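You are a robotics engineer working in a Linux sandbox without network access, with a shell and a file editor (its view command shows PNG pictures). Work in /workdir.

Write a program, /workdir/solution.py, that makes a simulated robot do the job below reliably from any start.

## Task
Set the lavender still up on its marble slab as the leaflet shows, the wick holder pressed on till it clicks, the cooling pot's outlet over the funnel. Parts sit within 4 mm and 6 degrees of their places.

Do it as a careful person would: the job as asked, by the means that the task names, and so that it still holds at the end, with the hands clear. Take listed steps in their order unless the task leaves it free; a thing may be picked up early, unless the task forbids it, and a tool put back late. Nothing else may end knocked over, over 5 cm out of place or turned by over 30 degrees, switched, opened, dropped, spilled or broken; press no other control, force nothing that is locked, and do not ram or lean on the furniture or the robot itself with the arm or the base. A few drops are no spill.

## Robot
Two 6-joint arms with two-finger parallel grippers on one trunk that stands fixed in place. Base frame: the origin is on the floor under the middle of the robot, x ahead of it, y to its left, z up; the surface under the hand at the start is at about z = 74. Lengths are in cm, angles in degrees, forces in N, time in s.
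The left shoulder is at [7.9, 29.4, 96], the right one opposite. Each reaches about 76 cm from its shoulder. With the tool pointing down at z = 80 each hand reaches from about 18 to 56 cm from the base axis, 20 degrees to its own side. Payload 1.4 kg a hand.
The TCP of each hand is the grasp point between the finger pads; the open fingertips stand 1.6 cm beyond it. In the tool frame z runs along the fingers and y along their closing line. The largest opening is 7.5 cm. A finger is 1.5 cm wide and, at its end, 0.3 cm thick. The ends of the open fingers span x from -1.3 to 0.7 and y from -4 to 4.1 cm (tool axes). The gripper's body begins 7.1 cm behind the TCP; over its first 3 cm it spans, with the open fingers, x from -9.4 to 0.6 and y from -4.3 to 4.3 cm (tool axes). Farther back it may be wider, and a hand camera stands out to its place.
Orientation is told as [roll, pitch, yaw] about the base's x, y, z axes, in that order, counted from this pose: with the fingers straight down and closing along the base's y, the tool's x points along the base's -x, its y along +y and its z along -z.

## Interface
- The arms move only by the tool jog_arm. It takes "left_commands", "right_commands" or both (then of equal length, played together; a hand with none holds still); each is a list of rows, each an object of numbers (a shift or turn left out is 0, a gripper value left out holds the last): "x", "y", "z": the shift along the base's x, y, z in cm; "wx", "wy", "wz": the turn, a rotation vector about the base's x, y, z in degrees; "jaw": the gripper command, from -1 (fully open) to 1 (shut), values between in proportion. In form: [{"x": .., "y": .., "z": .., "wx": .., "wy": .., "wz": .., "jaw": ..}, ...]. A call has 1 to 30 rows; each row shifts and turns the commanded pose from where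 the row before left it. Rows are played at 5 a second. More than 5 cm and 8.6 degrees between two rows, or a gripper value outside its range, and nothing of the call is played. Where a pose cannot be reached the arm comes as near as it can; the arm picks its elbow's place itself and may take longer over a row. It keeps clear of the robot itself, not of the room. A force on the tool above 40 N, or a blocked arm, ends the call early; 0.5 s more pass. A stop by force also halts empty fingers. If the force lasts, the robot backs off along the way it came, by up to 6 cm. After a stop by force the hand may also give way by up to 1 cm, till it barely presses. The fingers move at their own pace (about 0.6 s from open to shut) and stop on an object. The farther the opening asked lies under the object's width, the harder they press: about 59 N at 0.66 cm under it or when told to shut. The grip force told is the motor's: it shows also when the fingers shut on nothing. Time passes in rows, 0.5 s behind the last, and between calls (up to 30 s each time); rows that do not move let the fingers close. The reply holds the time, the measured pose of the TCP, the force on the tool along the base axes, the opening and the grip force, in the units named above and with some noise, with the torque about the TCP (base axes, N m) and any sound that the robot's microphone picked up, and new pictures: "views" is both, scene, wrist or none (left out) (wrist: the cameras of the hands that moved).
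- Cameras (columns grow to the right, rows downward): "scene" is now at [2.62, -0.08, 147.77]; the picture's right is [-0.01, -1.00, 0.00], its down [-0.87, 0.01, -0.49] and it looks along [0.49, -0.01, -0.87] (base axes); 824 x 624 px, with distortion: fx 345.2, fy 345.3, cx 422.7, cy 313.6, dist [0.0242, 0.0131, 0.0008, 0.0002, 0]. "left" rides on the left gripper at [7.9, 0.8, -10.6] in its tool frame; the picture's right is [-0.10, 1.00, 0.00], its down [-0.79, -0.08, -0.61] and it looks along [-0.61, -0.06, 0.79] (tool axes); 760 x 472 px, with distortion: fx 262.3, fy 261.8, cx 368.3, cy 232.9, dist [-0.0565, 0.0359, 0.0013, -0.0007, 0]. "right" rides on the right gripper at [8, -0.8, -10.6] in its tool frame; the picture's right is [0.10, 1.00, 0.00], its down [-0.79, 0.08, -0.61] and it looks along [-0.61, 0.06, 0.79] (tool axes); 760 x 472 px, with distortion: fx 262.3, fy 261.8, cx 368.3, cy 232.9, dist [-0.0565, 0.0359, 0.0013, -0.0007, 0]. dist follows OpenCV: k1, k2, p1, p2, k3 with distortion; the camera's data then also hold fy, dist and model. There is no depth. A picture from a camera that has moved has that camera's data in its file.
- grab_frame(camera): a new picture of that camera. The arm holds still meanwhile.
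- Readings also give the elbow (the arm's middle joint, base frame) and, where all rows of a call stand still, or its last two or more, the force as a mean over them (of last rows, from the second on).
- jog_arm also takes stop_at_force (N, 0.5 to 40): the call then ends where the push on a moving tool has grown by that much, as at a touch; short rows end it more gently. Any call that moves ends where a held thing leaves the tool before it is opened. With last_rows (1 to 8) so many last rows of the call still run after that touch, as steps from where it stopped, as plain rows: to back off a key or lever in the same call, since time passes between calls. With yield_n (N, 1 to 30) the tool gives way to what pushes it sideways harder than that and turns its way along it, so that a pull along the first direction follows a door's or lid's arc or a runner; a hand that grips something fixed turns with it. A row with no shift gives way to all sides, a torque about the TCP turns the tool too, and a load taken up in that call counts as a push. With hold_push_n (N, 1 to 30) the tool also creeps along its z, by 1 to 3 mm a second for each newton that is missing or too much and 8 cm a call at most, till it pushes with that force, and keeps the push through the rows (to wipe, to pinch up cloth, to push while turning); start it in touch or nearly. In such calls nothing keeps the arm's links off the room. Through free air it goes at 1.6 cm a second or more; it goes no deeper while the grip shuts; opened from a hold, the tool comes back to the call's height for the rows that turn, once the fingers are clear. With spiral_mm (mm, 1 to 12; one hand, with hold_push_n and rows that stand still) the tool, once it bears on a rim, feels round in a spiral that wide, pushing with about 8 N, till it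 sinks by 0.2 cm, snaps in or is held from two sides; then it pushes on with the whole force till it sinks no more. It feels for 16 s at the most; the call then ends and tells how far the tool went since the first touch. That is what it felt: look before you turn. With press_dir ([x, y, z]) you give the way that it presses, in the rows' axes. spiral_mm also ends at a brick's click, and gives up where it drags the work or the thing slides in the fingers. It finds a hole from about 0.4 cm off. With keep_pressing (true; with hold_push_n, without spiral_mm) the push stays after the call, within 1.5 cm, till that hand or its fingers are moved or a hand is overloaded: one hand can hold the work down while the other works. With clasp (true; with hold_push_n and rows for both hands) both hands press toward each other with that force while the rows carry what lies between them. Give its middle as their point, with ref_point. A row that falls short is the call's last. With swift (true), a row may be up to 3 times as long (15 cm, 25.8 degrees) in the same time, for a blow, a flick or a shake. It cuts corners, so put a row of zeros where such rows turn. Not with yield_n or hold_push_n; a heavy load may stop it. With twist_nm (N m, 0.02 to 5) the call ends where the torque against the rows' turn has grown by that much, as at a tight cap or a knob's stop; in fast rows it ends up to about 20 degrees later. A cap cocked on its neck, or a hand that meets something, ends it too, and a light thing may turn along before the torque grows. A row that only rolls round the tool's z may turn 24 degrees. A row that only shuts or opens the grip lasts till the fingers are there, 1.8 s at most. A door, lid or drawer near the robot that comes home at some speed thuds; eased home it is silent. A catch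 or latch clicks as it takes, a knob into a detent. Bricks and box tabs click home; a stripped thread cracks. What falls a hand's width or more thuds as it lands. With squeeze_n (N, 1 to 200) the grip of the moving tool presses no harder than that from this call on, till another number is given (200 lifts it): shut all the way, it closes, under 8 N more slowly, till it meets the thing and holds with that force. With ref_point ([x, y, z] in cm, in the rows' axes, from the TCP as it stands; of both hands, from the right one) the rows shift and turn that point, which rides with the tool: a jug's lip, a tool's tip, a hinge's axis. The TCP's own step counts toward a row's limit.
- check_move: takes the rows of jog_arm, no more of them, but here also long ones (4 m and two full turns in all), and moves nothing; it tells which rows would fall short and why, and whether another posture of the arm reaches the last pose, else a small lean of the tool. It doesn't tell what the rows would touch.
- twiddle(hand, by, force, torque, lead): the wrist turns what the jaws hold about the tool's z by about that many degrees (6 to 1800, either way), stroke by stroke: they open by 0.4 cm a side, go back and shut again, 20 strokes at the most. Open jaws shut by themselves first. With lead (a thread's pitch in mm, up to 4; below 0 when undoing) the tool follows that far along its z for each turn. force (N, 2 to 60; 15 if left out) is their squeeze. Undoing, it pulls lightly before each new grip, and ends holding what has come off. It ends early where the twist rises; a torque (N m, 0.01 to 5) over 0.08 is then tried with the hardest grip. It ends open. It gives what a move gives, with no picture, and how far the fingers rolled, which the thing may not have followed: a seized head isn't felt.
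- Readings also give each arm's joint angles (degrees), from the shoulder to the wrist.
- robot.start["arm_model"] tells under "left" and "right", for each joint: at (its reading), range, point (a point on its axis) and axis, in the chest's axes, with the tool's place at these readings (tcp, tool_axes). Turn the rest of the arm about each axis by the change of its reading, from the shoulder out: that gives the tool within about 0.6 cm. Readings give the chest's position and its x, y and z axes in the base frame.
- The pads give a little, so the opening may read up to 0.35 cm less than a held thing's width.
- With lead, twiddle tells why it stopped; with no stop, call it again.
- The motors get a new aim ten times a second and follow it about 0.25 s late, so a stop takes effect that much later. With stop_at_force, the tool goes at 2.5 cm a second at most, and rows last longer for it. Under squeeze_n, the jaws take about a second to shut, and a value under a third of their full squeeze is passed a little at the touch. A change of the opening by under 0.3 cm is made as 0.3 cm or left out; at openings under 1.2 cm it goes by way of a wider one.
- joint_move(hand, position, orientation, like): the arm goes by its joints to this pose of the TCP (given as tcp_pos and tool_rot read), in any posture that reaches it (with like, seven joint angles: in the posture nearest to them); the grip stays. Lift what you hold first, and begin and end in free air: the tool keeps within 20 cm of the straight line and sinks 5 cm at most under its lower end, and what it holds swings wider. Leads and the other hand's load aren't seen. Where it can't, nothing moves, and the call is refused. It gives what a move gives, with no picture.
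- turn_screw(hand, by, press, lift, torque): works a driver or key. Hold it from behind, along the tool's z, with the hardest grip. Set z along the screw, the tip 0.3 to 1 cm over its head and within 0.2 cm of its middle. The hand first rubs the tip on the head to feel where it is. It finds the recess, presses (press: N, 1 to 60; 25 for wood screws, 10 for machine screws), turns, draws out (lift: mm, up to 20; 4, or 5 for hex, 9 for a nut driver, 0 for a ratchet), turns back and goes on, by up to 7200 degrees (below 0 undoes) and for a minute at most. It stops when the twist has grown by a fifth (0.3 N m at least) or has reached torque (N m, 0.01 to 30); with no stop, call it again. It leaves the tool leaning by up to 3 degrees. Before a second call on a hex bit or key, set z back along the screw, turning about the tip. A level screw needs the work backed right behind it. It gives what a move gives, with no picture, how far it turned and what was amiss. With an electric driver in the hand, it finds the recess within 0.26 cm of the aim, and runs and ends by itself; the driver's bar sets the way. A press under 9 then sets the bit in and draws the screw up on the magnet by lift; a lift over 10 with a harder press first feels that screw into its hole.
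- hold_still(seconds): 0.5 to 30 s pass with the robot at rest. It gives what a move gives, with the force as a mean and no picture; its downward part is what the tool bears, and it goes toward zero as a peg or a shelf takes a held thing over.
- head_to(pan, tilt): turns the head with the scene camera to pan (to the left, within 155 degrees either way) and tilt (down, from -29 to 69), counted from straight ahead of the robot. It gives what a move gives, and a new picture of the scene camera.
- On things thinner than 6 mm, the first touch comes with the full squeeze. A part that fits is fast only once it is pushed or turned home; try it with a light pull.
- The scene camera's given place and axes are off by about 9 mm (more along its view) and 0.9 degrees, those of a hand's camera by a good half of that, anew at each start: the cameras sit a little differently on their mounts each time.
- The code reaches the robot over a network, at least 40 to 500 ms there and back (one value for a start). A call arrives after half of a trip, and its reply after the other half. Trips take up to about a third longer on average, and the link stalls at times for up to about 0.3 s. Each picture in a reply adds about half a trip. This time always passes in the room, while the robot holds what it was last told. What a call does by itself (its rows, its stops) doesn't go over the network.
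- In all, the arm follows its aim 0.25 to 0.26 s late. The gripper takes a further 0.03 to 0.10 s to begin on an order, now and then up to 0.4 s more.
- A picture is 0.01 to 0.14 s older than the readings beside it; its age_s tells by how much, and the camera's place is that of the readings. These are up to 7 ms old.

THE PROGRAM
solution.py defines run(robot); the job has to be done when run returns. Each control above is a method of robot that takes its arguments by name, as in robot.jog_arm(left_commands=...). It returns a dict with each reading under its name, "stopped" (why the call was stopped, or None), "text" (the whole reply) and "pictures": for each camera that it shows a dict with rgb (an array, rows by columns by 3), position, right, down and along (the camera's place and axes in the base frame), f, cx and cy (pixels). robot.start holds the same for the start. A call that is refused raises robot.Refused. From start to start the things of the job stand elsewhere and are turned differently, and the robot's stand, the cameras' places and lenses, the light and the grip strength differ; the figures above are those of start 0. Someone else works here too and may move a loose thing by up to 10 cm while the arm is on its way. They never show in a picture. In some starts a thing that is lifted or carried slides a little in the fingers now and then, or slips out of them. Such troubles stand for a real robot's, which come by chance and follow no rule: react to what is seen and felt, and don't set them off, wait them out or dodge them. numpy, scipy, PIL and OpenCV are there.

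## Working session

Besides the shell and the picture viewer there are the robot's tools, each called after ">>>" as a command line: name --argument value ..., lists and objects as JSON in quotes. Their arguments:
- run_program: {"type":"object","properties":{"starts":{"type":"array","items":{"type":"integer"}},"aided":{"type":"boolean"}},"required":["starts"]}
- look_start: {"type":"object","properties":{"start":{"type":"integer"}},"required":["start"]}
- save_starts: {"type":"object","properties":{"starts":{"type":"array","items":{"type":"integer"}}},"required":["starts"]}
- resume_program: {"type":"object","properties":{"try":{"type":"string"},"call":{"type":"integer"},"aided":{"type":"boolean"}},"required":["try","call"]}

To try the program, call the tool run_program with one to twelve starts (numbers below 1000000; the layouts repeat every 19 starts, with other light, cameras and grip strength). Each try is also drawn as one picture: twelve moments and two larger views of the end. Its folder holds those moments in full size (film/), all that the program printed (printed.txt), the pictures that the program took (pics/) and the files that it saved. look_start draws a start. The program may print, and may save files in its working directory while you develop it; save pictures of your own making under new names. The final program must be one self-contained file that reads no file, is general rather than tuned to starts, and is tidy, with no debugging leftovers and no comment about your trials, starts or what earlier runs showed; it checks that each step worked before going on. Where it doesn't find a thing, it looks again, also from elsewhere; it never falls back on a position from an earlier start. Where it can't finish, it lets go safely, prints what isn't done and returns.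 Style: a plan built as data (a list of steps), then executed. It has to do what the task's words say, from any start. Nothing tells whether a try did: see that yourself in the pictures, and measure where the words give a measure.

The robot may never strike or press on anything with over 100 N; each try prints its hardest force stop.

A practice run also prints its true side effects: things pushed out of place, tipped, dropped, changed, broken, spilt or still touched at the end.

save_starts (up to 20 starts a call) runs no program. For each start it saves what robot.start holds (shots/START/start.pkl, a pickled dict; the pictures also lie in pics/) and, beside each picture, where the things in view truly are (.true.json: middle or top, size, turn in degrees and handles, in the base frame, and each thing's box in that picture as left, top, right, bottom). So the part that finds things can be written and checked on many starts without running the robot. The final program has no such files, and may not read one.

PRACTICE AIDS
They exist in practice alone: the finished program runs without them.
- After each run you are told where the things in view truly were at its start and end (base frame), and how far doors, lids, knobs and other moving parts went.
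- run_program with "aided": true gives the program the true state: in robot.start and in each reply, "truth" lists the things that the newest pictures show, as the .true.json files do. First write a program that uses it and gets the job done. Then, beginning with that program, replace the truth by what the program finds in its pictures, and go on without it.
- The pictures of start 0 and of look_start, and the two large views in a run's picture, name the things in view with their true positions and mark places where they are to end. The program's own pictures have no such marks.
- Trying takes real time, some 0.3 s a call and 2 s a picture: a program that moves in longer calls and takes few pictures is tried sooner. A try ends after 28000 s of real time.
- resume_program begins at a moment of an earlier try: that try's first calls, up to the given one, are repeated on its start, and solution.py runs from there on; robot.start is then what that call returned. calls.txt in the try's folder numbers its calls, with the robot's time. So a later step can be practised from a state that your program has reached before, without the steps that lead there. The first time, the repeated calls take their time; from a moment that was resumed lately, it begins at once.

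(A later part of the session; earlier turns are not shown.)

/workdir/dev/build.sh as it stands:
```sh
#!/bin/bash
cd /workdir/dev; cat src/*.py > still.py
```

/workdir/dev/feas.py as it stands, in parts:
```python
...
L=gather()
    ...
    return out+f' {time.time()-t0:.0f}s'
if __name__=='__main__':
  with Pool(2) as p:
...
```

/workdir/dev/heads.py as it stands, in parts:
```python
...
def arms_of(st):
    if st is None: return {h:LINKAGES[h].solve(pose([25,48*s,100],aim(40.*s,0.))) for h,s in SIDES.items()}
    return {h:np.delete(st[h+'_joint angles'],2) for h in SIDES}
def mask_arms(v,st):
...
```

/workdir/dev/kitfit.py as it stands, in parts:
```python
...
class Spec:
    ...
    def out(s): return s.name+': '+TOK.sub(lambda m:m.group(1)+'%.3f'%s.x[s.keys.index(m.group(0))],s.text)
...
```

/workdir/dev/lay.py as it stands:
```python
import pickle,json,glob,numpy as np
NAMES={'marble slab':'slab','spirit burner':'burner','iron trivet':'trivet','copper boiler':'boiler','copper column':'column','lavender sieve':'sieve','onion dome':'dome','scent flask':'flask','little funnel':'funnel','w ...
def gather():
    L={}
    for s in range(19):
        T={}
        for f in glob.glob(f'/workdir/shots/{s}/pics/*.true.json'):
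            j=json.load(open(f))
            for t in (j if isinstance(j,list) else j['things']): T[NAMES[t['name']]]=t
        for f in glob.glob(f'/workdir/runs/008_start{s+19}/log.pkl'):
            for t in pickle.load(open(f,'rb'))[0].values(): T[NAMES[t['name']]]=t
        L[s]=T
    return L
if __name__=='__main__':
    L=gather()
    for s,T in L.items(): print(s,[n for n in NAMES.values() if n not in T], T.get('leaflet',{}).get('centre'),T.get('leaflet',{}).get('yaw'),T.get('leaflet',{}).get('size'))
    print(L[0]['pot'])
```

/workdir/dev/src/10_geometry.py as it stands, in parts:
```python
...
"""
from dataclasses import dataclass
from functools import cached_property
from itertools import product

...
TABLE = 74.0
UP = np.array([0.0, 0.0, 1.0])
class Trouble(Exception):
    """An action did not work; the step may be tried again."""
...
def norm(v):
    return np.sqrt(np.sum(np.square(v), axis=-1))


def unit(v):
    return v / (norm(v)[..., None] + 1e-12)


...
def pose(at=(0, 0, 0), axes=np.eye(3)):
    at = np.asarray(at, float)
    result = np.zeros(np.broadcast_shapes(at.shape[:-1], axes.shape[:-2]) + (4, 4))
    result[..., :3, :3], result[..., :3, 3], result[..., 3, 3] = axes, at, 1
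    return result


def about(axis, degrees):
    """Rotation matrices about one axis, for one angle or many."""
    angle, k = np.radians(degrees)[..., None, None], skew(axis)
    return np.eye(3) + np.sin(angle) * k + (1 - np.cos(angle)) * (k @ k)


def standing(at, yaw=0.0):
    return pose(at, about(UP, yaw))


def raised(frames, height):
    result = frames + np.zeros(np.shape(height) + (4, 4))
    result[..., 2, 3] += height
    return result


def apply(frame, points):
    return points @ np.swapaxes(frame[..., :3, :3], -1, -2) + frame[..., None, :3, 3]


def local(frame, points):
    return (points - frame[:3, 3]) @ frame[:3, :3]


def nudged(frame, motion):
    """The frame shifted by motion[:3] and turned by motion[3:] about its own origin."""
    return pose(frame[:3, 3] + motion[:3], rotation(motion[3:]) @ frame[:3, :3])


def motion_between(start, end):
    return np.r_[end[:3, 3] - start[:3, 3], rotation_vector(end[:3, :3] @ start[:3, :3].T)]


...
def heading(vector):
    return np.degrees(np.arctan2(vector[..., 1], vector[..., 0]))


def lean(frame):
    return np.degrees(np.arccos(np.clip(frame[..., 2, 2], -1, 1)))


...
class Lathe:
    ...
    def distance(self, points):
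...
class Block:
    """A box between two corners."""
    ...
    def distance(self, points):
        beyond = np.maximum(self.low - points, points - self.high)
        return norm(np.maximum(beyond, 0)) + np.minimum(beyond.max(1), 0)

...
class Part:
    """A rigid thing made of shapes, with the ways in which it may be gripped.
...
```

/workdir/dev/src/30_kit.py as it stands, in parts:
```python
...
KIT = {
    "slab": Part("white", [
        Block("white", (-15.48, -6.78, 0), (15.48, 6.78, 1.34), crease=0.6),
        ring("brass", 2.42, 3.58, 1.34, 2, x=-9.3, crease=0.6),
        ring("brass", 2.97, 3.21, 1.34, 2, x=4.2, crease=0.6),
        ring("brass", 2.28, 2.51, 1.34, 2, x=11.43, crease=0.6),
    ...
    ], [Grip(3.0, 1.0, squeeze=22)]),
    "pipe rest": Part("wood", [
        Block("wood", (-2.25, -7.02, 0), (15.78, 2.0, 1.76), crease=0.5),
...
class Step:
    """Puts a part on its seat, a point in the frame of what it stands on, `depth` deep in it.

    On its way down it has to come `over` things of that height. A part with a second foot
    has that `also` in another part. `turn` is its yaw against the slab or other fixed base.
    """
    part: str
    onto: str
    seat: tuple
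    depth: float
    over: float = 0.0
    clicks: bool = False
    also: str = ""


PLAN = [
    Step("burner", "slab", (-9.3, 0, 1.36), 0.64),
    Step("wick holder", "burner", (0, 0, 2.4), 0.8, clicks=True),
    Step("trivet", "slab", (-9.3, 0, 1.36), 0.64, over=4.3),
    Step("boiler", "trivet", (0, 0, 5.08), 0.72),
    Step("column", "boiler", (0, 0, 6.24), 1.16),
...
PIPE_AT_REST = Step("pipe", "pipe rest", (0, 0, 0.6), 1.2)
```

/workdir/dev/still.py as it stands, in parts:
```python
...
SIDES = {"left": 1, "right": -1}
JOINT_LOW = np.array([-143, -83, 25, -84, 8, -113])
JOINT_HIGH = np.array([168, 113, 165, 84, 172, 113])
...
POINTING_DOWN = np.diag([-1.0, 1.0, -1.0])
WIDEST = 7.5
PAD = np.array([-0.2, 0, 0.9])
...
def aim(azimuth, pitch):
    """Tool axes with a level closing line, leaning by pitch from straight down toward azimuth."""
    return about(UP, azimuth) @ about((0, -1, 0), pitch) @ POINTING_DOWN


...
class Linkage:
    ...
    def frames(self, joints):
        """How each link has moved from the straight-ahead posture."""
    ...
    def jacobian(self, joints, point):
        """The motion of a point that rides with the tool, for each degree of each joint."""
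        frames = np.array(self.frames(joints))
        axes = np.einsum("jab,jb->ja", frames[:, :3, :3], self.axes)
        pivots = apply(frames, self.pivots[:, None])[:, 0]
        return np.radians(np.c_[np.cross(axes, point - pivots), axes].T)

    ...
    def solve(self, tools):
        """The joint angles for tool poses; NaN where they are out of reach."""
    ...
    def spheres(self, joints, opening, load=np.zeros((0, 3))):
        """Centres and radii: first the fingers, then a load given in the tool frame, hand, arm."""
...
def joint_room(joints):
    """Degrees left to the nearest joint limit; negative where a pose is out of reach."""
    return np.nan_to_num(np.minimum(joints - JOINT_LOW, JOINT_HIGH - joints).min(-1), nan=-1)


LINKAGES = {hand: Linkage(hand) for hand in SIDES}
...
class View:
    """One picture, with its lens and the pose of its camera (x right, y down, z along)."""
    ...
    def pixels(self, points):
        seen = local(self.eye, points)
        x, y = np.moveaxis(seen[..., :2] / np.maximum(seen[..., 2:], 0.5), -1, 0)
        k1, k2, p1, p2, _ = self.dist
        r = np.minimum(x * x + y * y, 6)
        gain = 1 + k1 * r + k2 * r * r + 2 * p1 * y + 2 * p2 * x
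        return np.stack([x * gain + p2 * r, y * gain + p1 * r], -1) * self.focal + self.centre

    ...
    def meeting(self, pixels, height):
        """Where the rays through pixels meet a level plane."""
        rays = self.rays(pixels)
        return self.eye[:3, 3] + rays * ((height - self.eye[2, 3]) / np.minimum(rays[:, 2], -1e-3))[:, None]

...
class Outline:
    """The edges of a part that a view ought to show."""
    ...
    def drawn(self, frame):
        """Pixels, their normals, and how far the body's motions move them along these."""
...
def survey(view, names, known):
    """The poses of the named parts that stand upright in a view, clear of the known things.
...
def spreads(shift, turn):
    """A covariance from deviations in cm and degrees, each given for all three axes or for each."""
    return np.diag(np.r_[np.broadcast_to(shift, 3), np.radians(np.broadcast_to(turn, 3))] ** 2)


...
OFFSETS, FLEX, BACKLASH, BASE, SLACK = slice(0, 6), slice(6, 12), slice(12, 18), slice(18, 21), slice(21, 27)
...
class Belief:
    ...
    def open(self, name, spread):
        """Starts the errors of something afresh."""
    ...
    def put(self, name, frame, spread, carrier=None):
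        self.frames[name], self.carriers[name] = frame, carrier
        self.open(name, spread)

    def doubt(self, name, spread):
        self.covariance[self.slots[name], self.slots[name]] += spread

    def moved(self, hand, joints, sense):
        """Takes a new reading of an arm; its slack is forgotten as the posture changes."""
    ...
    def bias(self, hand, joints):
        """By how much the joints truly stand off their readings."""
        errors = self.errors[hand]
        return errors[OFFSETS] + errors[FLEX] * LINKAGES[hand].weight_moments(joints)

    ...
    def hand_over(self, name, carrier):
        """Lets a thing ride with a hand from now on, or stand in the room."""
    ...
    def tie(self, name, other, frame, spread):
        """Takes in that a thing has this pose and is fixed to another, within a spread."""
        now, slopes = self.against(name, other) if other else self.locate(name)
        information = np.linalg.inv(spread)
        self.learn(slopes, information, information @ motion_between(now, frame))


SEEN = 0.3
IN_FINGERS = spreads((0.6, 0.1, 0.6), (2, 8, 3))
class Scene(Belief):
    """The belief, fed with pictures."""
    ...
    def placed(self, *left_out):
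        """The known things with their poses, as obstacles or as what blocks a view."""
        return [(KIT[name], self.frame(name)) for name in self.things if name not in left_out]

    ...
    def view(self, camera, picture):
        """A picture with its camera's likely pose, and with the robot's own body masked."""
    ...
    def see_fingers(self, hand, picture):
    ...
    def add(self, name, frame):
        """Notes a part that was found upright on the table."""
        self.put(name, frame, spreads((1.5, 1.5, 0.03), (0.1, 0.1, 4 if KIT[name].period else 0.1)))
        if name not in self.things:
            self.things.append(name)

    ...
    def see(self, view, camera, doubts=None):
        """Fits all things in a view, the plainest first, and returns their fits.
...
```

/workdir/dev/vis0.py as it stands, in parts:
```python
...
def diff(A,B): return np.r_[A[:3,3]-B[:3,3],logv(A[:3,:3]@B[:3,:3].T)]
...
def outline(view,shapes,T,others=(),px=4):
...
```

View /workdir/pics/a.png

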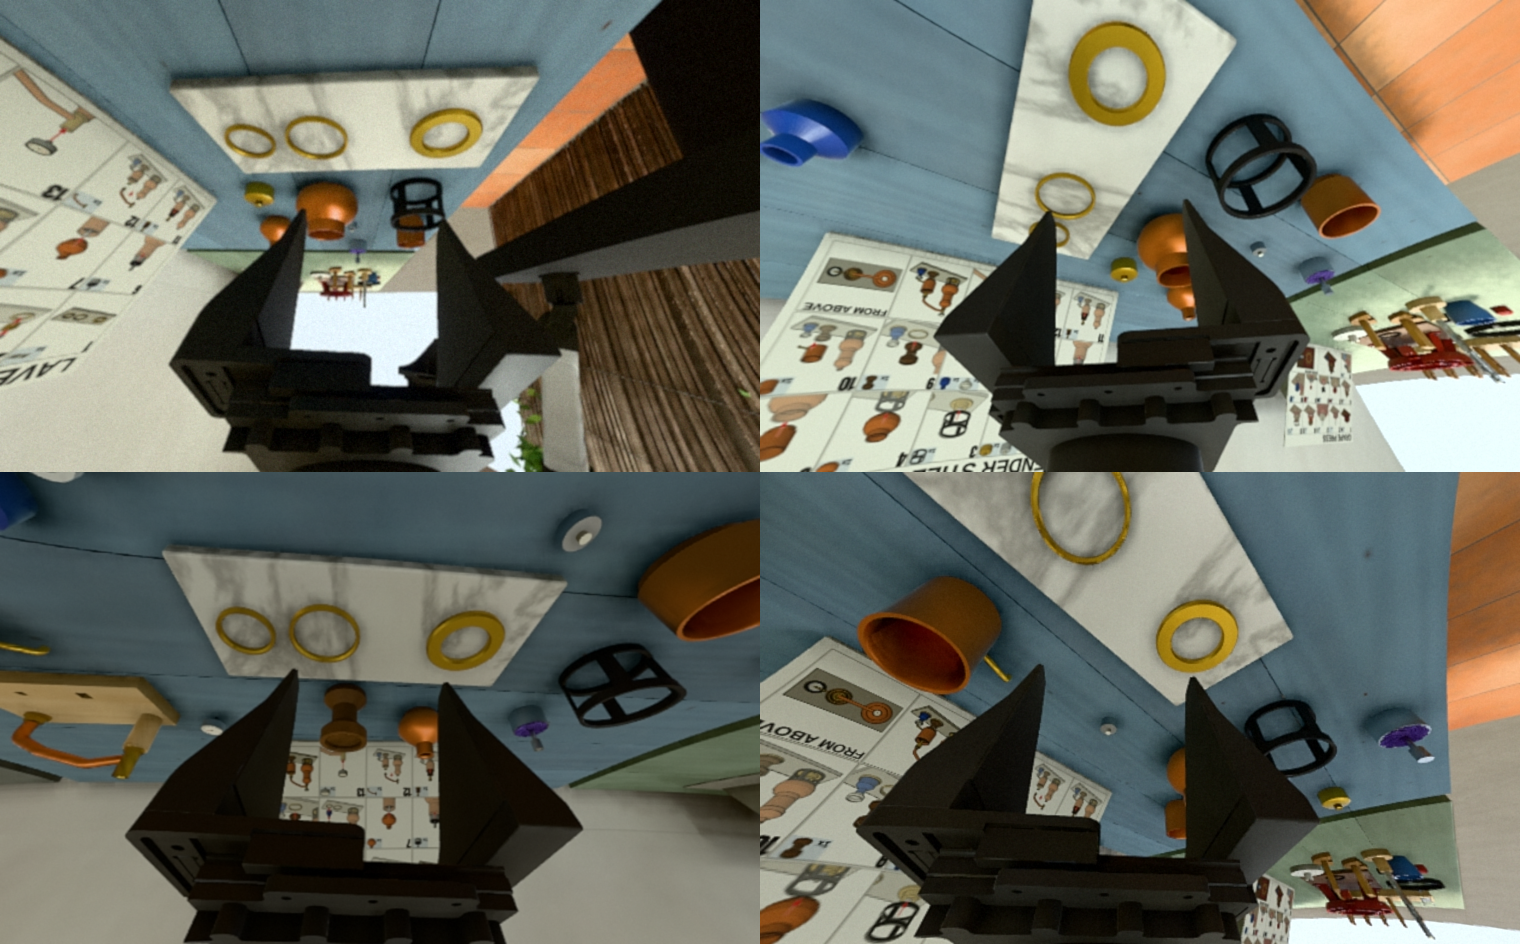

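```bash
cd /workdir/dev; df -h /workdir | tail -1; python - <<'E'
import pickle,numpy as np
P=np.array([[pickle.load(open(f'../shots/{s}/start.pkl','rb'))[h+'_tcp_pos'] for h in('left','right')] for s in range(19)]); print(P.min(0),P.max(0))
E
cat > src/60_control.py <<'E'


# -------------------------------------------------------------------------------- arm control

FRICTION_LAG = np.array([0.37, 1.3, 1.1, 1.2, 0.97, 0.72])
LAG_MEMORY = np.array([0.1, 0.65, 0.25, 0.35, 0, 0])
SAG = np.array([0, -0.2, -0.15, -0.15, 0, 0])
JITTER = np.array([0.11, 0.2, 0.23, 0.24, 0.14, 0.13])
ROW_KEYS = ("x", "y", "z", "wx", "wy", "wz")


class Arm:
    """Drives one arm to joint readings, leading each joint by the lag of its friction."""

    def __init__(self, robot, scene, hand):
        self.robot, self.scene, self.hand, self.linkage = robot, scene, hand, LINKAGES[hand]
        self.sense, self.lag = np.zeros(6), FRICTION_LAG
        self.read(robot.start)
        self.command, self.in_step = self.joints, False

    @property
    def tool(self):
        return self.scene.frame(self.hand)

    def read(self, reply):
        axes = Rotation.from_euler("xyz", reply[self.hand + "_tool_rot"], degrees=True).as_matrix()
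        self.joints = self.linkage.solve(pose(reply[self.hand + "_tcp_pos"], axes @ POINTING_DOWN))
        self.reply, self.opening = reply, reply[self.hand + "_gripper_width"]
        self.scene.moved(self.hand, self.joints, self.sense)
        self.scene.openings[self.hand] = self.opening

    def jog(self, rows, **options):
        self.read(self.robot.jog_arm(**{self.hand + "_commands": rows}, **options))
        if self.reply["stopped"]:
            self.command, self.in_step = self.joints, False
            raise Trouble(f"the {self.hand} arm was stopped: {self.reply['stopped']}")

    def catch_up(self):
        """Makes the commanded pose known again after the robot has changed it by itself."""
        tool = self.linkage.tool(self.joints)
        turn = Rotation.from_matrix(tool[:3, :3] @ POINTING_DOWN).as_euler("xyz", degrees=True)
        self.command, self.in_step = self.joints, True
        self.read(self.robot.joint_move(hand=self.hand, position=tool[:3, 3].tolist(), orientation=turn.tolist(),
                                        like=np.insert(self.joints, 2, 0).tolist()))

    def set_opening(self, opening, **options):
        self.jog([{"jaw": jaw_for(opening)}], **options)

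    def follow(self, postures, opening=None, look=False):
        """Plays one row for each posture, comes to rest and, if asked, takes a picture."""
        moving = abs(postures - self.joints).max(0) > 0.04
        commands, last = [self.command], self.joints
        for posture in postures:
            self.sense = np.clip(self.sense + (posture - last) / 0.05, -1, 1)
            lead = SAG + self.sense * self.lag * np.where(moving, 1, 0.5)
            commands.append(np.clip(posture + lead, JOINT_LOW, JOINT_HIGH))
            last = posture
        tools, rows = self.linkage.tool(np.array(commands)), []
        for start, end in zip(tools, tools[1:]):
            motion = motion_between(start, end) * np.repeat([1, np.degrees(1)], 3)
            count = int(max(norm(motion[:3]) / 4.9, norm(motion[3:]) / 8.4)) + 1
            rows += [dict(zip(ROW_KEYS, map(float, motion / count))) for _ in range(count)]
        rows += [{"z": 0.0}] * (1 + look)
        if opening is not None:
            rows[0]["jaw"] = jaw_for(opening)
        for begin in range(0, len(rows), 30):
            self.jog(rows[begin:begin + 30], **({"views": "wrist"} if look and begin + 30 >= len(rows) else {}))
        self.command = commands[-1]
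        extra = np.clip((self.command - self.joints - SAG) * self.sense - FRICTION_LAG, -0.5, 0.5)
        self.lag = np.where(moving & (abs(self.sense) == 1), FRICTION_LAG + LAG_MEMORY * extra, self.lag)

    def travel(self, waypoints, speed, **options):
        """Goes through postures, easing into and out of each."""
        postures = []
        for start, end in zip(waypoints, waypoints[1:]):
            tools = self.linkage.tool(np.linspace(start, end, 9))
            turn = Rotation.from_matrix(tools[1:, :3, :3] @ tools[:-1, :3, :3].swapaxes(1, 2)).magnitude()
            steps = np.maximum(norm(np.diff(tools[:, :3, 3], axis=0)) / 4.4, np.degrees(turn) / 7.6)
            along = np.r_[0, np.cumsum(np.maximum(steps, abs(end - start).max() / 80) + 1e-9)] / speed
            strides = np.r_[0.5, np.ones(max(int(np.ceil(along[-1] - 1.4)), 0)), 0.65, 0.25]
            shares = np.interp(np.cumsum(strides) / strides.sum() * along[-1], along, np.linspace(0, 1, 9))
            postures += list(start + shares[:, None] * (end - start))
        self.follow(np.array(postures), **options)

    def posture(self, tool):
        joints = self.scene.posture(self.hand, tool)
        if joint_room(joints) < 0:
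            raise Trouble(f"out of the {self.hand} arm's reach")
        return joints

    def glide(self, *tools, stride=1.3, **options):
        """Moves the tool along straight lines through poses, `stride` cm a row at most."""
        postures, start = [], self.linkage.tool(self.joints)
        for tool in tools:
            motion = motion_between(start, self.linkage.tool(self.posture(tool)))
            count = int(max(norm(motion[:3]) / stride, np.degrees(norm(motion[3:])) / 5)) + 1
            postures += [self.linkage.solve(nudged(start, motion * (k + 1) / count)) for k in range(count)]
            start = nudged(start, motion)
        postures.insert(-1, 0.7 * postures[-1] + 0.3 * ([self.joints] + postures)[-2])
        self.follow(np.array(postures), **options)

    def trim(self, tool, point, weights, tolerance, tries=4):
        """Brings a point that rides with the tool to its goal, moving as few joints as will do.

        Each joint that moves adds its own jitter. Returns the weighted error that is left.
        """
        for attempt in range(tries + 1):
            now = self.tool @ pose(point)
            error = motion_between(now, tool @ pose(point)) * weights
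            if norm(error) < tolerance or attempt == tries:
                break
            slopes = self.linkage.jacobian(self.joints, now[:3, 3]) * weights[:, None]
            used = np.array(list(product((0, 1), repeat=6)))
            steps = np.linalg.pinv(slopes * used[:, None]) @ error * used
            risk = norm(error - steps @ slopes.T) ** 2 + used @ (norm(slopes.T) * JITTER) ** 2
            if risk.argmin() == 0:
                break
            step = steps[risk.argmin()]
            step -= self.scene.errors[self.hand][BACKLASH] * (np.sign(step) - self.sense) * (step != 0)
            self.follow(self.joints + np.array([[0.6], [1]]) * step)
        return norm(error)


def jaw_for(opening):
    return float(np.clip(1 - 2 * opening / WIDEST, -1, 1))
E
cat > src/70_plan.py <<'E'


# ----------------------------------------------------------------------------------- planning

FAR = 4.0
TRAVEL_GAP = 2.6
PACE = np.array([0.2, 0.2, 0.16, 0.13, 0.13, 0.13])
TRUNK = Part("black", [Block("black", (-12, -42, 70), (13, 42, 91)), Block("black", (-6, -7, 91), (7, 7, 155))])
PARKED = {hand: LINKAGES[hand].solve(pose((25, 48 * side, 100), aim(40.0 * side, 0.0))) for hand, side in SIDES.items()}
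OTHER = {"left": "right", "right": "left"}


class Room:
    """What one arm has to keep clear of, with the opening and the load that it has."""

    def __init__(self, scene, hand, things, opening, load=np.zeros((0, 3)), other_posture=None):
        self.linkage, self.things, self.opening, self.load = LINKAGES[hand], things, opening, load
        self.bias = scene.bias(hand, scene.postures[hand][0])
        other = LINKAGES[OTHER[hand]]
        centres, radii = other.spheres(PARKED[OTHER[hand]] if other_posture is None else other_posture, WIDEST)
        self.other_arm = [(centre, radius + 2) for centre, radius in zip(centres, radii) if radius > 3]

    def gaps(self, joints):
        """The spheres' centres at these readings, and how far each is from touching anything."""
        centres, radii = self.linkage.spheres(joints + self.bias, self.opening, self.load)
        points, size = centres.reshape(-1, 3), np.tile(radii, len(joints))
        gap = np.minimum(points[:, 2] - TABLE - size, FAR)
        for part, frame in self.things:
            near = norm(points - apply(frame, part.middle)) < part.radius + size + FAR
            if near.any():
                gap[near] = np.minimum(gap[near], part.distance(local(frame, points[near])) - size[near])
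        for centre, radius in self.other_arm:
            gap = np.minimum(gap, norm(points - centre) - radius - size)
        gap = gap.reshape(centres.shape[:2])
        count = len(radii) - self.linkage.limb_count
        hand = centres[:, :count]
        own = [TRUNK.distance(hand.reshape(-1, 3)).reshape(-1, count)]
        own += [norm(hand - centres[:, k, None]) - radii[k] + 1 for k in range(count, count + 8)]
        gap[:, :count] = np.minimum(gap[:, :count], np.min(own, axis=0) - radii[:count])
        return centres, gap

    def awkwardness(self, tools, lifts):
        """How ill the arm is placed at tool poses and above them; infinite where it can't be there."""
        joints = self.linkage.solve(raised(tools[..., None, :, :], np.array(lifts))) - self.bias
        spare = joint_room(joints).min(-1)
        cost = np.where(spare > 2.5, 3 * np.exp(-abs(spare) / 9), np.inf)
        within = np.isfinite(cost)
        if within.any():
            gaps = self.gaps(joints[within].reshape(-1, 6))[1].reshape(within.sum(), len(lifts), -1).min(1)
            fingers, rest = np.split(gaps, [2 * len(self.linkage.finger)], axis=1)
            blocked = (fingers.min(1) < 0.08) | (rest.min(1) < 0.4)
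            cramped = 0.1 * np.exp(-abs(fingers) / 0.4).sum(1) + 5 * np.exp(-abs(rest.min(1)) / 1.1)
            cost[within] += np.where(blocked, np.inf, cramped)
        return cost

    def route(self, start, goal, random):
        """Waypoints from one posture to another by a lazily checked road map, and a safe speed."""
        ends = np.array([start, goal])
        end_centres, end_gaps = self.gaps(ends)

        def clear(postures):
            centres, gap = self.gaps(postures)
            away = norm(centres[:, None] - end_centres)
            return (gap >= np.minimum((end_gaps - 0.25 + 0.1 * margin * away).min(1), margin)).all(1)

        def passable(a, b):
            return clear(np.linspace(a, b, int(abs(b - a) @ PACE * 2) + 3)[1:-1]).all()

        margin = TRAVEL_GAP
        if passable(start, goal):
            return ends, 1.0
        lifts = self.linkage.solve(raised(self.linkage.tool(ends)[:, None], np.array([3, 6, 10, 15, 21, 28])))
        for count, spread, margin in ((50, 0.6, TRAVEL_GAP), (160, 1.0, 1.9), (300, 1.5, 1.2)):
            strays = start + random.uniform(-0.1, 1.1, (count, 1)) * (goal - start)
            strays += spread * random.normal((0, -12, -5, 8, 0, 0), (14, 18, 20, 22, 14, 20), (count, 6))
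            nodes = np.vstack([lifts.reshape(-1, 6), strays])
            nodes = nodes[joint_room(nodes) > 2]
            nodes = np.vstack([ends, nodes[clear(nodes)]])
            cost, checked = norm((nodes[:, None] - nodes) * PACE) + 1.0, set()
            cost[0, 1] = cost[1, 0] = np.inf
            for _ in range(120):
                length, before = dijkstra(cost, indices=0, return_predecessors=True)
                if np.isinf(length[1]):
                    break
                path = [1]
                while path[0] != 0:
                    path.insert(0, before[path[0]])
                for a, b in zip(path, path[1:]):
                    if (a, b) not in checked and not passable(nodes[a], nodes[b]):
                        cost[a, b] = cost[b, a] = np.inf
                        break
                    checked.add((a, b))
                else:
                    return nodes[path], margin / TRAVEL_GAP
        raise Trouble("no free way for the arm")
E
cat > src/72_grips.py <<'E'


AZIMUTHS = np.arange(0, 360, 10.0)
PITCHES = np.array([-30, -15, 0, 15, 25, 35, 42, 47, 50, 52, 54, 56, 58, 61, 65, 70, 75.0])
EASY = 4.5


@dataclass
class Transfer:
    """One way to take a part to a seat: the tool's pose in the part's frame, and the part's last yaw."""
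    cost: float
    step: Step
    hand: str = ""
    grip: Grip = None
    tool: np.ndarray = None
    turn: float = 0.0

    @property
    def rise(self):
        """How far the hand goes straight up from the part to be clear of it."""
        return max(KIT[self.step.part].height - self.grip.tips + 2.5, 4.5)


def seat(scene, step, turn=0.0):
    """The pose that a part has when it sits in its seat, turned by that many degrees."""
    if not step.onto:
        return standing(step.seat, step.turn + turn)
    at = apply(scene.frame(step.onto), np.array(step.seat))[0]
    if step.also:
        feet = KIT[step.part].feet
        span = (apply(scene.frame(step.also), KIT[step.also].height * UP)[0] - at) * (1, 1, 0)
        return standing(at + (span - unit(span) * feet[1, 0]) / 2, heading(span))
    base = scene.frame("pipe rest" if step.onto == "pipe rest" else "slab")
    return standing(at, heading(base[:3, 0]) + step.turn + turn)


def best_transfer(scene, step, start):
    """The least awkward way to take a part from a pose to its seat in one go."""
    part, goal, best = KIT[step.part], seat(scene, step), Transfer(np.inf, step)
    others, turns = scene.placed(step.part), np.arange(0, len(AZIMUTHS), max(part.period // 10, 1))
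    for hand, grip in product(SIDES, part.grips):
        pitches = PITCHES[PITCHES <= grip.steepest]
        tools = grip.tools(*np.meshgrid(AZIMUTHS, pitches))
        rise = Transfer(0, step, grip=grip).rise
        taking = Room(scene, hand, others + [(part, start)], grip.opening).awkwardness(start @ tools, (0, 1.5, rise))
        if np.isinf(taking).all():
            continue
        lifts = (0, 1.5, max(step.approach, rise))
        giving = Room(scene, hand, others + [(part, goal)], grip.opening).awkwardness(goal @ tools, lifts)
        cost = np.array([taking + np.roll(giving, -k, axis=1) for k in turns]) + (pitches[:, None] / 50) ** 2
        k, row, column = np.unravel_index(cost.argmin(), cost.shape)
        if cost.min() < best.cost:
            best = Transfer(cost.min(), step, hand, grip, tools[row, column], AZIMUTHS[turns[k]])
    return best


def stopovers(scene, step, random):
    """Places where a part can be put down to be gripped anew."""
    part, others = KIT[step.part], scene.placed(step.part)
    if step.part == "pipe":
        steps = [replace(PIPE_AT_REST, turn=turn) for turn in (20, -40, 40, -60, 60, -90, 90, 120, -120)]
    else:
        steps = [Step(step.part, "", (x, y, TABLE), 0.3, turn=turn)
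                 for x, y, turn in random.uniform((33, -35, 0), (58, 35, 360), (150, 3))]
    for stop in steps:
        skin = apply(seat(scene, stop), part.skin)
        if all(other.distance(local(frame, skin)).min() > 2.5 for other, frame in others if other is not KIT.get(stop.onto)):
            yield stop


def next_transfer(scene, step, random):
    """Straight to the seat where that is easy, else to the best stopover on the way."""
    start = scene.frame(step.part)
    best = best_transfer(scene, step, start)
    lowest = best.cost
    for stop in islice(stopovers(scene, step, random), 10):
        if lowest < EASY:
            break
        leg = best_transfer(scene, stop, start)
        if leg.cost + 0.7 < lowest:
            cost = max(leg.cost, best_transfer(scene, step, seat(scene, stop, leg.turn)).cost) + 0.7
            if cost < lowest:
                best, lowest = leg, cost
    if np.isinf(lowest):
        raise Trouble(f"no arm can take the {step.part} to its place")
    return best
E
python - <<'E'
p='src/10_geometry.py'; s=open(p).read()
s=s.replace("import dataclass","import dataclass, replace").replace("import product","import islice, product"); open(p,'w').write(s)
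p='src/30_kit.py'; s=open(p).read()
s=s.replace('''    also: str = ""
''','''    also: str = ""
    turn: float = 0.0

    @property
    def approach(self):
        """The height above the seat from which the part goes straight down."""
        return max(self.depth, self.over) + 2.0
''').replace("has that `also` in another part. `turn` is its yaw against the slab or other fixed base.","has that `also` in another part. `turn` is its yaw against the slab, the pipe rest or, on\n    the bare table, the robot.")
open(p,'w').write(s)
E
cat > src/80_job.py <<'E'


# ------------------------------------------------------------------------------------ the job

# Tool poses from which the left hand surveys its side of the table: x, y, z, azimuth, pitch.
VANTAGES = [(38, 26, 101, -20, 10), (49, 40, 97, 35, 30), (43, 6, 99, -55, 35), (33, 22, 95, 25, -10)]
UNSEEN_TABLE = Part("table", [Block("table", (26, -60, TABLE), (90, 60, TABLE + 13)),
                              Block("table", (60, -45, TABLE), (90, 45, TABLE + 30))])
SHOVED = spreads((1.0, 1.0, 0), (0, 0, 0))
SETTLED = spreads(0.3, (5, 5, 2))


class Lost(Trouble):
    """A part is not where it was believed to be."""


class Job:
    """Works through the plan with both arms, one at a time."""

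    def __init__(self, robot):
        self.robot, self.scene, self.random = robot, Scene(), np.random.default_rng(0)
        self.arms = {hand: Arm(robot, self.scene, hand) for hand in SIDES}
        self.done = []

    # Moving about.

    def held(self, arm):
        return next((name for name in self.scene.things if self.scene.carriers[name] == arm.hand), None)

    def go(self, arm, posture, opening=None, look=False):
        """Takes an arm, with what it holds, to a posture along a free route."""
        if not arm.in_step:
            arm.catch_up()
        held = self.held(arm)
        load = apply(self.scene.frames[held], KIT[held].skin) if held else np.zeros((0, 3))
        things = self.scene.placed(held) if "leaflet" in self.scene.things else [(UNSEEN_TABLE, np.eye(4))]
        room = Room(self.scene, arm.hand, things, max(arm.opening, opening or 0), load, self.arms[OTHER[arm.hand]].joints)
        arm.travel(*room.route(arm.joints, posture, self.random), opening=opening, look=look)

    def park(self, arm):
        if abs(arm.joints - PARKED[arm.hand]).max() > 4:
            self.go(arm, PARKED[arm.hand])

    # Looking.

    def study(self, arm, doubts=None):
        """Learns from the picture that came with the arm's last move."""
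        camera = arm.hand + " camera"
        return self.scene.see(self.scene.view(camera, arm.reply["pictures"][arm.hand]), camera, doubts)

    def sight(self, arm, name, doubt):
        """Studies the last picture, which has to show the named part."""
        found = self.study(arm, {name: doubt}).get(name)
        if not found or found.quality < SEEN:
            raise Lost(f"the {name} is not where it should be")

    def survey_from_head(self, names):
        for arm in self.arms.values():
            self.park(arm)
        picture = self.robot.head_to(pan=0, tilt=57)["pictures"]["scene"]
        if "head" not in self.scene.frames:
            self.scene.put("head", View(picture).eye, spreads((0.7, 0.7, 0.9), 0.7))
        self.search(self.scene.view("head", picture), "head", names)

    def search(self, view, camera, names):
        known = {name: self.scene.frame(name) for name in self.scene.things if name not in names}
        for name, frame in survey(view, [name for name in names if name != "pipe"], known).items():
            self.scene.add(name, frame)
            if name == "pipe rest" and "pipe" in names:
                self.scene.add("pipe", frame @ pose(PIPE_AT_REST.seat))
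        self.scene.see(view, camera)

    def get_to_know(self):
        """Finds all parts, and the errors of each arm from how the table looks to its camera."""
        for arm in self.arms.values():
            self.scene.see_fingers(arm.hand, self.robot.start["pictures"][arm.hand])
        self.survey_from_head(list(KIT))
        for hand, arm in self.arms.items():
            for x, y, z, azimuth, pitch in VANTAGES:
                side = SIDES[hand]
                self.go(arm, arm.posture(pose((x, y * side, z), aim(float(azimuth * side), float(pitch)))), WIDEST, True)
                self.scene.see_fingers(hand, arm.reply["pictures"][hand])
                self.study(arm)
            self.park(arm)

    # Taking and giving.

    def pick(self, arm, transfer):
        name, grip, scene = transfer.step.part, transfer.grip, self.scene

        def tool(lift):
            return raised(scene.frame(name) @ transfer.tool, lift)

        self.park(self.arms[OTHER[arm.hand]])
        self.go(arm, arm.posture(tool(transfer.rise)), grip.opening, look=True)
        self.sight(arm, name, SHOVED)
        arm.glide(tool(transfer.rise - 1), tool(0.7), look=True)
        self.sight(arm, name, SHOVED / 10)
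        arm.glide(tool(0), stride=0.5)
        arm.trim(tool(0), PAD, np.array([1, 1, 0.8, 3, 3, 3]), 0.17, tries=2)
        arm.set_opening(0, squeeze_n=grip.squeeze)
        if not -0.5 < arm.opening - grip.width < 0.35:
            raise Trouble(f"the fingers did not close on the {name} as they should")
        scene.hand_over(name, arm.hand)
        scene.doubt(name, spreads((0.05, 0.15, 0.05), (1.5, 1, 1.5 * bool(KIT[name].period))))
        arm.glide(raised(arm.tool, 1.2), raised(arm.tool, transfer.rise), look=True)
        self.sight(arm, name, IN_FINGERS)

    def place(self, arm, transfer):
        step, scene = transfer.step, self.scene
        name, feet = step.part, KIT[step.part].feet
        weights = np.r_[1, 1, 0.45, 3, 3, 0.5 + 2.5 * bool(KIT[name].period)]
        weights[3:] += norm(feet[-1] - feet[0]) / 3

        def tool(lift):
            return raised(seat(scene, step, transfer.turn), lift) @ np.linalg.inv(scene.frames[name])

        def trim(lift, tolerance, tries):
            return arm.trim(tool(lift), apply(scene.frames[name], feet).mean(0), weights, tolerance, tries)

        def height():
            return (apply(scene.frame(name), feet) - apply(seat(scene, step, transfer.turn), feet))[:, 2].max()

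        def watch():
            scene.doubt(name, spreads(0.03, (0.3, 0.5, 0.3 * bool(KIT[name].period))))
            self.sight(arm, name, IN_FINGERS)

        self.go(arm, arm.posture(tool(step.approach)), look=True)
        watch()
        for _ in range(4):
            arm.glide(tool(step.approach - 0.7), tool(step.depth + 0.4), look=True)
            watch()
            trim(step.depth + 0.3, 0.11, 4)
            for lift in np.r_[np.arange(step.depth - 0.9, 0.8, -2.0), 0]:
                arm.glide(tool(lift), stride=0.5, look=lift == 0)
                if lift and height() > lift + 0.5:
                    break
                if lift:
                    trim(lift, 0.15, 2)
            else:
                watch()
                if height() > 0.15:
                    arm.glide(tool(-0.1), stride=0.5)
                if step.clicks:
                    self.press(arm, step)
                    watch()
                if height() < 0.27:
                    break
            arm.glide(raised(arm.tool, step.approach - 0.7 - height()))
        else:
            raise Trouble(f"the {name} does not go into its seat")
        scene.hand_over(name, None)
        scene.doubt(name, spreads(0.08, (1, 1, 0.5 * bool(KIT[name].period))))
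        arm.set_opening(transfer.grip.opening)
        arm.glide(raised(arm.tool, transfer.rise), look=True)
        self.sight(arm, name, SETTLED)
        goal = seat(scene, step, transfer.turn)
        off = apply(scene.frame(name), feet) - apply(goal, feet)
        if norm(off[:, :2]).max() > 0.38 or abs(off[:, 2]).max() > 0.3 or lean(scene.frame(name)) > 5:
            raise Trouble(f"the {name} does not sit right")
        goal = standing(goal[:3, 3], heading(scene.frame(name)[:3, 0]))
        scene.tie(name, step.onto, goal, spreads((0.15, 0.15, 0.05), (0.5, 0.5, 10)))

    def press(self, arm, step):
        arm.jog([{"z": 0.0}] * 25, hold_push_n=30, press_dir=[0, 0, -1], views="wrist")
        arm.command, arm.in_step = arm.joints, False

    def carry_out(self, step):
        while True:
            transfer = next_transfer(self.scene, step, self.random)
            self.pick(self.arms[transfer.hand], transfer)
            self.place(self.arms[transfer.hand], transfer)
            if transfer.step == step:
                return


def run(robot):
    job = Job(robot)
    try:
        job.get_to_know()
        for step in PLAN:
            job.carry_out(step)
            job.done.append(step)
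    except Trouble as trouble:
        print("Stopped:", trouble)
E
./build.sh; python -c "import still"
```

```text
/dev/vda        252G  2.4G   79G   3% /
[[ 23.09   3.13  95.08]
 [ 21.06 -56.83  95.11]] [[ 34.46  53.06 102.29]
 [ 35.59 -12.28 101.5 ]]
```

```bash
cd /workdir/dev; cat > fake.py <<'E'
"""offline stand-in: friction model, mocked vision"""
from feas import *
import feas, time, traceback
PIC={k:{a:b for a,b in p.items()} for k,p in pickle.load(open('../shots/0/start.pkl','rb'))['pictures'].items()}
class Fake:
    class Refused(Exception): pass
    def __init__(s,seed):
        s.rng=r=np.random.default_rng(seed); s.W=frames(L[seed%19]); st=pickle.load(open(f'../shots/{seed%19}/start.pkl','rb'))
        s.q={h:np.delete(st[h+'_joint angles'],2) for h in SIDES}; s.cmd={h:LINKAGES[h].tool(s.q[h]) for h in SIDES}; s.off={h:np.clip(r.normal(0,1.8,6),-4,4) for h in SIDES}
        s.mount={h:nudged(MOUNTS[h],r.normal(0,[.3]*3+[.003]*3)) for h in SIDES}; s.w={h:7.5 for h in SIDES}; s.held={h:None for h in SIDES}; s.t=0; s.pics=0; s.calls=0; s.low=(9,''); s.notes=[]
        s.head=View(PIC['scene']).eye; s.true_head=nudged(s.head,r.normal(0,[.5]*3+[.008]*3)); s.start=s.reply(SIDES)
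    def tool(s,h): return LINKAGES[h].tool(s.q[h]+s.off[h])
    def reply(s,cams=()):
        s.calls+=1; s.t+=.7; R={'stopped':None,'text':'','time':s.t,'pictures':{}}
        for h in SIDES:
            T=LINKAGES[h].tool(s.q[h]); R[h+'_tcp_pos']=T[:3,3].round(2); R[h+'_tool_rot']=Rotation.from_matrix(T[:3,:3]@POINTING_DOWN).as_euler('xyz',degrees=True).round(1); R[h+'_gripper_width']=s.w[h]
            if s.held[h]: s.W[s.held[h][0]]=s.tool(h)@s.held[h][1]
        for c in cams: s.pics+=1; R['pictures'][c]=dict(PIC[c],true=(s.true_head if c=='scene' else s.tool(c)@s.mount[c],dict(s.W),None if c=='scene' else s.tool(c)))
        return R
    def head_to(s,pan,tilt): return s.reply(['scene'])
    def hold_still(s,seconds): return s.reply()
    def joint_move(s,hand,position,orientation,like):
        s.cmd[hand]=pose(position,Rotation.from_euler('xyz',orientation,degrees=True).as_matrix()@POINTING_DOWN); return s.reply()
    def jog_arm(s,left_commands=None,right_commands=None,views=None,hold_push_n=None,**k):
        h='left' if left_commands else 'right'; rows=left_commands or right_commands; assert 1<=len(rows)<=30; lk=LINKAGES[h]; band=FRICTION_LAG+s.rng.normal(0,JITTER); path=[]
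        for r in rows:
            m=np.array([r.get(a,0) for a in ROW_KEYS]); assert norm(m[:3])<=5 and norm(m[3:])<=8.6; s.cmd[h]=nudged(s.cmd[h],m*np.repeat([1,np.pi/180],3)); c=lk.solve(s.cmd[h])-SAG; s.t+=.2
            assert np.isfinite(c).all()
            s.q[h]=np.clip(s.q[h],c-band,c+band); path.append(s.q[h]+s.off[h])
            if 'jaw' in r: s.jaw(h,(1-r['jaw'])*3.75)
        hd=s.held[h]; sc=S.Scene(); room=Room(sc,h,[(KIT[n],F) for n,F in s.W.items() if not(hd and n==hd[0])],s.w[h],other_posture=s.q[OTHER[h]]); g=room.gaps(np.array(path))[1]
        if g.min()<s.low[0]: s.low=(round(g.min(),2),np.unravel_index(g.argmin(),g.shape)[1].item(),s.now)
        if hold_push_n and hd: s.q[h]=lk.solve(raised(s.tool(h),s.W['burner'][2,3]+2.4-(s.tool(h)@hd[1])[2,3]))-s.off[h]; R=s.reply([h] if views else ()); R['text']='sound: a click'; return R
        return s.reply([h] if views else ())
    def jaw(s,h,w):
        T=s.tool(h); s.t+=.5
        if w<.1 and not s.held[h]:
            for n,F in s.W.items():
                for g in KIT[n].grips:
                    p=local(F,apply(T,PAD+[0,-g.beside,0]))[0]
                    if norm(p[:2])<.6 and abs(p[2]-g.tips-.8)<.9:
                        rel=np.linalg.inv(T)@F; rel[1,3]-=local(T,apply(F,np.array([0,0,p[2]])))[0,1]+g.beside; s.held[h]=(n,rel); s.w[h]=g.width-.1; return
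        if s.held[h]:
            if w<s.w[h]: return
            n=s.held[h][0]; F=T@s.held[h][1]; s.held[h]=None; z=74; e=None
            for st in PLAN+[PIPE_AT_REST]:
                a=apply(s.W[st.onto],np.array(st.seat))[0]
                if st.part==n and norm(a-F[:3,3])<1.5: z=a[2]; e=F[:3,3]-a
            if e is None or norm(e[:2])>.2 or abs(e[2])>.3: s.notes.append(f'{n}:{e if e is None else e.round(2)}')
            s.W[n]=standing((*F[:2,3],z),heading(F[:3,0]))
        s.w[h]=w
    now=''
class MockView(View):
    def __init__(s,p):
        s.true=p.get('true'); s.rgb=p['rgb']; s.dist=np.array(p['dist'],float); s.focal=np.array([p['f'],p['fy']]); s.centre=np.array([p['cx'],p['cy']])
        s.eye=pose(p['position'],Rotation.from_matrix(np.array([p['right'],p['down'],p['along']]).T).as_matrix()); s.tones=np.ones((472,760,1),np.float32); s.free=np.pad(np.ones(np.subtract(s.rgb.shape[:2],6),np.uint8),3)
def mock_fit(view,part,expected,spread,others=()):
    eye,W,tool=view.true; F=tool if part is Fingers else W[next(n for n in KIT if KIT[n] is part)]; F=view.eye@np.linalg.inv(eye)@F
    if part is not Fingers and not part.period: F=F@standing((0,0,0),heading(local(F,expected[:3,0][None]+F[:3,3])[0]))
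    o=Outline(view,part,expected,others)
    if not o.enough: return None
    J=o.drawn(expected)[2]; info=(J.T*o.weights*.5)@J; K=np.linalg.inv(spread+np.diag(np.repeat([.02,.002],3)**2)); z=motion_between(expected,F)
    d=np.linalg.solve(info+K,info@z+J.T@(np.sqrt(o.weights*.5)*np.random.normal(0,.7,len(J)))); su=d@K@d
    return Fit(nudged(expected,d),info,K@d,.55 if su<40 else .1,su,o)
def mock_survey(view,names,known):
    eye,W,_=view.true; out={}
    for n in names:
        F=W[n]; m=apply(F,KIT[n].mark); p=view.pixels(apply(view.eye@np.linalg.inv(eye),m)); out[n]=pose(view.meeting(p,m[0,2])[0]-m[0])@F
    return out
S.View=MockView; S.fit=mock_fit; S.survey=mock_survey; S.turned_right=lambda v,n,f:(f,0)
def one(seed):
    R=Fake(seed); t0=time.time(); out=[]; nt=S.next_transfer
    def spy(scene,step,*a,**k):
        R.now=step.part; t=nt(scene,step,*a,**k); out.append(f'{step.part[:2]}{"" if t.step==step else "*"}{t.hand[0]}{np.degrees(np.arccos(-t.tool[2,2])):.0f}'+(f'({t.cost:.0f})' if t.cost>3.5 else '')); return t
    S.next_transfer=spy; S.print=lambda *a:out.append('['+' '.join(map(str,a))+']')
    try: S.run(R)
    except Exception: out.append(traceback.format_exc())
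    S.next_transfer=nt
    return f'{seed} '+' '.join(out)+f' | sim {R.t:.0f} calls {R.calls} pics {R.pics} cpu {time.time()-t0:.0f} low {R.low} {R.notes}'
if __name__=='__main__':
    with Pool(2) as p:
        for r in p.imap(one,[int(a) for a in sys.argv[1:]]): print(r,flush=True)
E
export OMP_NUM_THREADS=1 OPENBLAS_NUM_THREADS=1; time python fake.py 0 1
```

```text
0 bul15 wil15 trl15 bol15 col25 sil25 dol35 flr15 fur15 per25 por25 cor35 pir42 thr42 | sim 461 calls 223 pics 110 cpu 39 low (np.float64(0.11), 0, 'burner') ['trivet:[ 0.21 -0.15 -0.04]', 'pedestal:[-0.23 -0.2  -0.44]', 'pot:[0.21 0.18 0.04]', 'thermometer:[-0.01 -0.12 -0.44]']
1 bul25 wil25 trl25 bol35 col35 sil35 dol42 flr15 fur15 per25 por25 cor25 pir56 thr47 | sim 438 calls 199 pics 110 cpu 43 low (np.float64(-0.36), 41, 'burner') ['wick holder:[-0.13  0.17 -0.14]', 'trivet:[-0.23  0.08 -0.58]', 'boiler:[-0.17  0.22 -0.27]', 'dome:[-0.19  0.07 -0.45]', 'flask:[-0.3  -0.22 -0.42]', 'thermometer:[ 0.21 -0.1   0.43]']
real	0m44.055s
user	1m22.436s
sys	0m0.313s
```

```bash
cd /workdir/dev; cat > logger.py <<'E'
"""dev wrapper: runs still.run and logs"""
import sys,os,time,pickle,copy,traceback,cv2,numpy as np
import still as S
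from lay import NAMES
def run(robot):
    t0=time.time(); f=open('log.pkl','wb'); st={'truth':{}, 'n':0,'step':'','pic':None}
    def put(*e): pickle.dump(e,f); f.flush()
    def truth(r):
        T={NAMES[t['name']]:t for t in r.get('truth',None) or [] if t['name'] in NAMES}; st['truth']=T; return T
    class Spy:
        Refused=robot.Refused; start=robot.start
        def __getattr__(s,name):
            def call(**k):
                r=getattr(robot,name)(**k); st['n']+=1; st['time']=r.get('time')
                put('call',st['n'],st['step'],name,k,{a:b for a,b in r.items() if a not in('pictures','truth')},truth(r) if r.get('pictures') else None,time.time()-t0,sys._getframe(1).f_code.co_name,stack()); return r
            return call
    def stack(): return '/'.join(x.name for x in traceback.extract_stack() if x.filename.endswith('still.py') and x.name not in('run','jog','follow'))
    view,see,nt=S.Scene.view,S.Scene.see,S.next_transfer
    def view2(s,camera,picture): st['pic']=picture; return view(s,camera,picture)
    def see2(s,v,camera,doubts=None,*a,**k):
        before=pickle.dumps(s); fits=see(s,v,camera,doubts,*a,**k); p=dict(st['pic']); p['rgb']=cv2.imencode('.png',p['rgb'])[1]
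        put('see',st['n'],st['step'],camera,p,before,doubts,{n:(x.quality,x.surprise,x.outline.share) for n,x in fits.items()},{n:s.frame(n) for n in list(s.frames)+list(S.SIDES)},st['truth'],stack()); return fits
    def nt2(scene,step,*a,**k):
        st['step']=step.part; t=nt(scene,step,*a,**k); put('plan',st['n'],step.part,t); return t
    S.Scene.view,S.Scene.see,S.next_transfer=view2,see2,nt2
    def pr(*a): put('print',st['n'],st['step'],' '.join(map(str,a))); print(f'[{st["n"]}]',*a)
    S.print=pr
    try: S.run(Spy())
    except Exception: print(traceback.format_exc())
    print('calls',st['n'],'sim',st.get('time'),'real',round(time.time()-t0))
E
cat > ../solution.py <<'E'
import sys; sys.path.insert(0,'/workdir/dev')
from logger import run
E
export OMP_NUM_THREADS=1 OPENBLAS_NUM_THREADS=1; sed -i 's/ {R.notes}//' fake.py; time python fake.py $(seq 2 18)
```

```text
2 bul25 wil15 trl15 bol25 col25 sil35 dol35 flr25 [Stopped: no arm can take the funnel to its place] | sim 278 calls 132 pics 68 cpu 24 low (np.float64(-0.03), 41, 'burner')
3 bul25 wil15 trl15 bol25 col25 sil25 dol35 flr42 fur42 per25 por35 cor42 pir47 thr35 | sim 446 calls 211 pics 110 cpu 51 low (np.float64(-0.02), 0, 'wick holder')
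4 bul15 wil15 trl15 bol15 col35 sil25 dol25 flr15 fur15 per25 por0 cor25 pir42 thr42 | sim 436 calls 205 pics 110 cpu 45 low (np.float64(0.05), 43, 'burner')
5 bur15 wir25 trr15 bor35 col54 sir25 dol61 flr42 fur25 per15 [Stopped: the pedestal does not sit right] | sim 363 calls 157 pics 82 cpu 38 low (np.float64(-0.31), 41, 'burner')
6 bul35 wil35 trr42 bol42 col47 sil47 [Stopped: the sieve is not where it should be] | sim 228 calls 98 pics 53 cpu 20 low (np.float64(-0.01), 0, 'wick holder')
7 bul15 wil15 trl15 bol15 col25 sil35 dol25 flr0 fur15 per15 por15 [Stopped: the pot does not sit right] | sim 336 calls 154 pics 89 cpu 38 low (np.float64(0.11), 41, 'burner')
8 bul35 wil15 trl15 bol15 col25 sil25 [Stopped: the sieve is not where it should be] | sim 199 calls 90 pics 53 cpu 20 low (np.float64(0.07), 41, 'wick holder')
9 bur25 wir25 trl35 bol42 col42 sir42 dol50 flr15 fur0 per25 por15 [Stopped: the pot does not sit right] | sim 370 calls 168 pics 89 cpu 29 low (np.float64(-0.5), 0, 'wick holder')
10 bul25 wil42 trl25 bol25 col42 sir35 dol35 flr15 [Stopped: the flask does not sit right] | sim 284 calls 135 pics 68 cpu 25 low (np.float64(-0.53), 0, 'burner')
11 bul25 wil25 trl25 bol35 col35 sil42 dol42 flr15 fur15 per25 por25 cor47 pir50 thr47 | sim 432 calls 199 pics 110 cpu 41 low (np.float64(-0.4), 0, 'wick holder')
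12 bul15 wil15 trl15 bol15 col25 sil25 dol25 flr25 fur15 [Stopped: the funnel does not sit right] | sim 300 calls 142 pics 75 cpu 35 low (np.float64(-0.18), 0, 'burner')
13 bul35 wil35 trr35 bol35 col42 sil42 dol47 flr35 fur35 per0 por25 cor25 [Stopped: the coil does not sit right] | sim 396 calls 179 pics 96 cpu 36 low (np.float64(0.04), 41, 'wick holder')
14 bur15 wil25 trl25 bor47 [Stopped: no free way for the arm] | sim 150 calls 64 pics 36 cpu 26 low (np.float64(-0.18), 0, 'wick holder')
15 bul0 wil15 trl15 bol15 col15 sil25 dol25 flr15 fur25 per0 por15 cor25 pir35 thr35 | sim 443 calls 205 pics 110 cpu 38 low (np.float64(0.26), 41, 'burner')
16 bul15 wir15 trr15 bol25 col35 sil42 [Stopped: the sieve is not where it should be] | sim 229 calls 106 pics 53 cpu 15 low (np.float64(-0.47), 41, 'burner')
17 bul15 wil50(4) trr25 bol25 col35 sil35 dol35 flr50(5) [Stopped: the flask is not where it should be] | sim 268 calls 118 pics 62 cpu 21 low (np.float64(-0.23), 0, 'wick holder')
18 bul42 wil15 trl15 bol25 col25 sil35 dol35 flr25 fur25 per15 por25 cor35 pir35 thr35 [Stopped: the thermometer does not sit right] | sim 445 calls 212 pics 110 cpu 34 low (np.float64(-0.12), 41, 'burner')
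real	4m46.337s
user	8m53.415s
sys	0m1.563s
```

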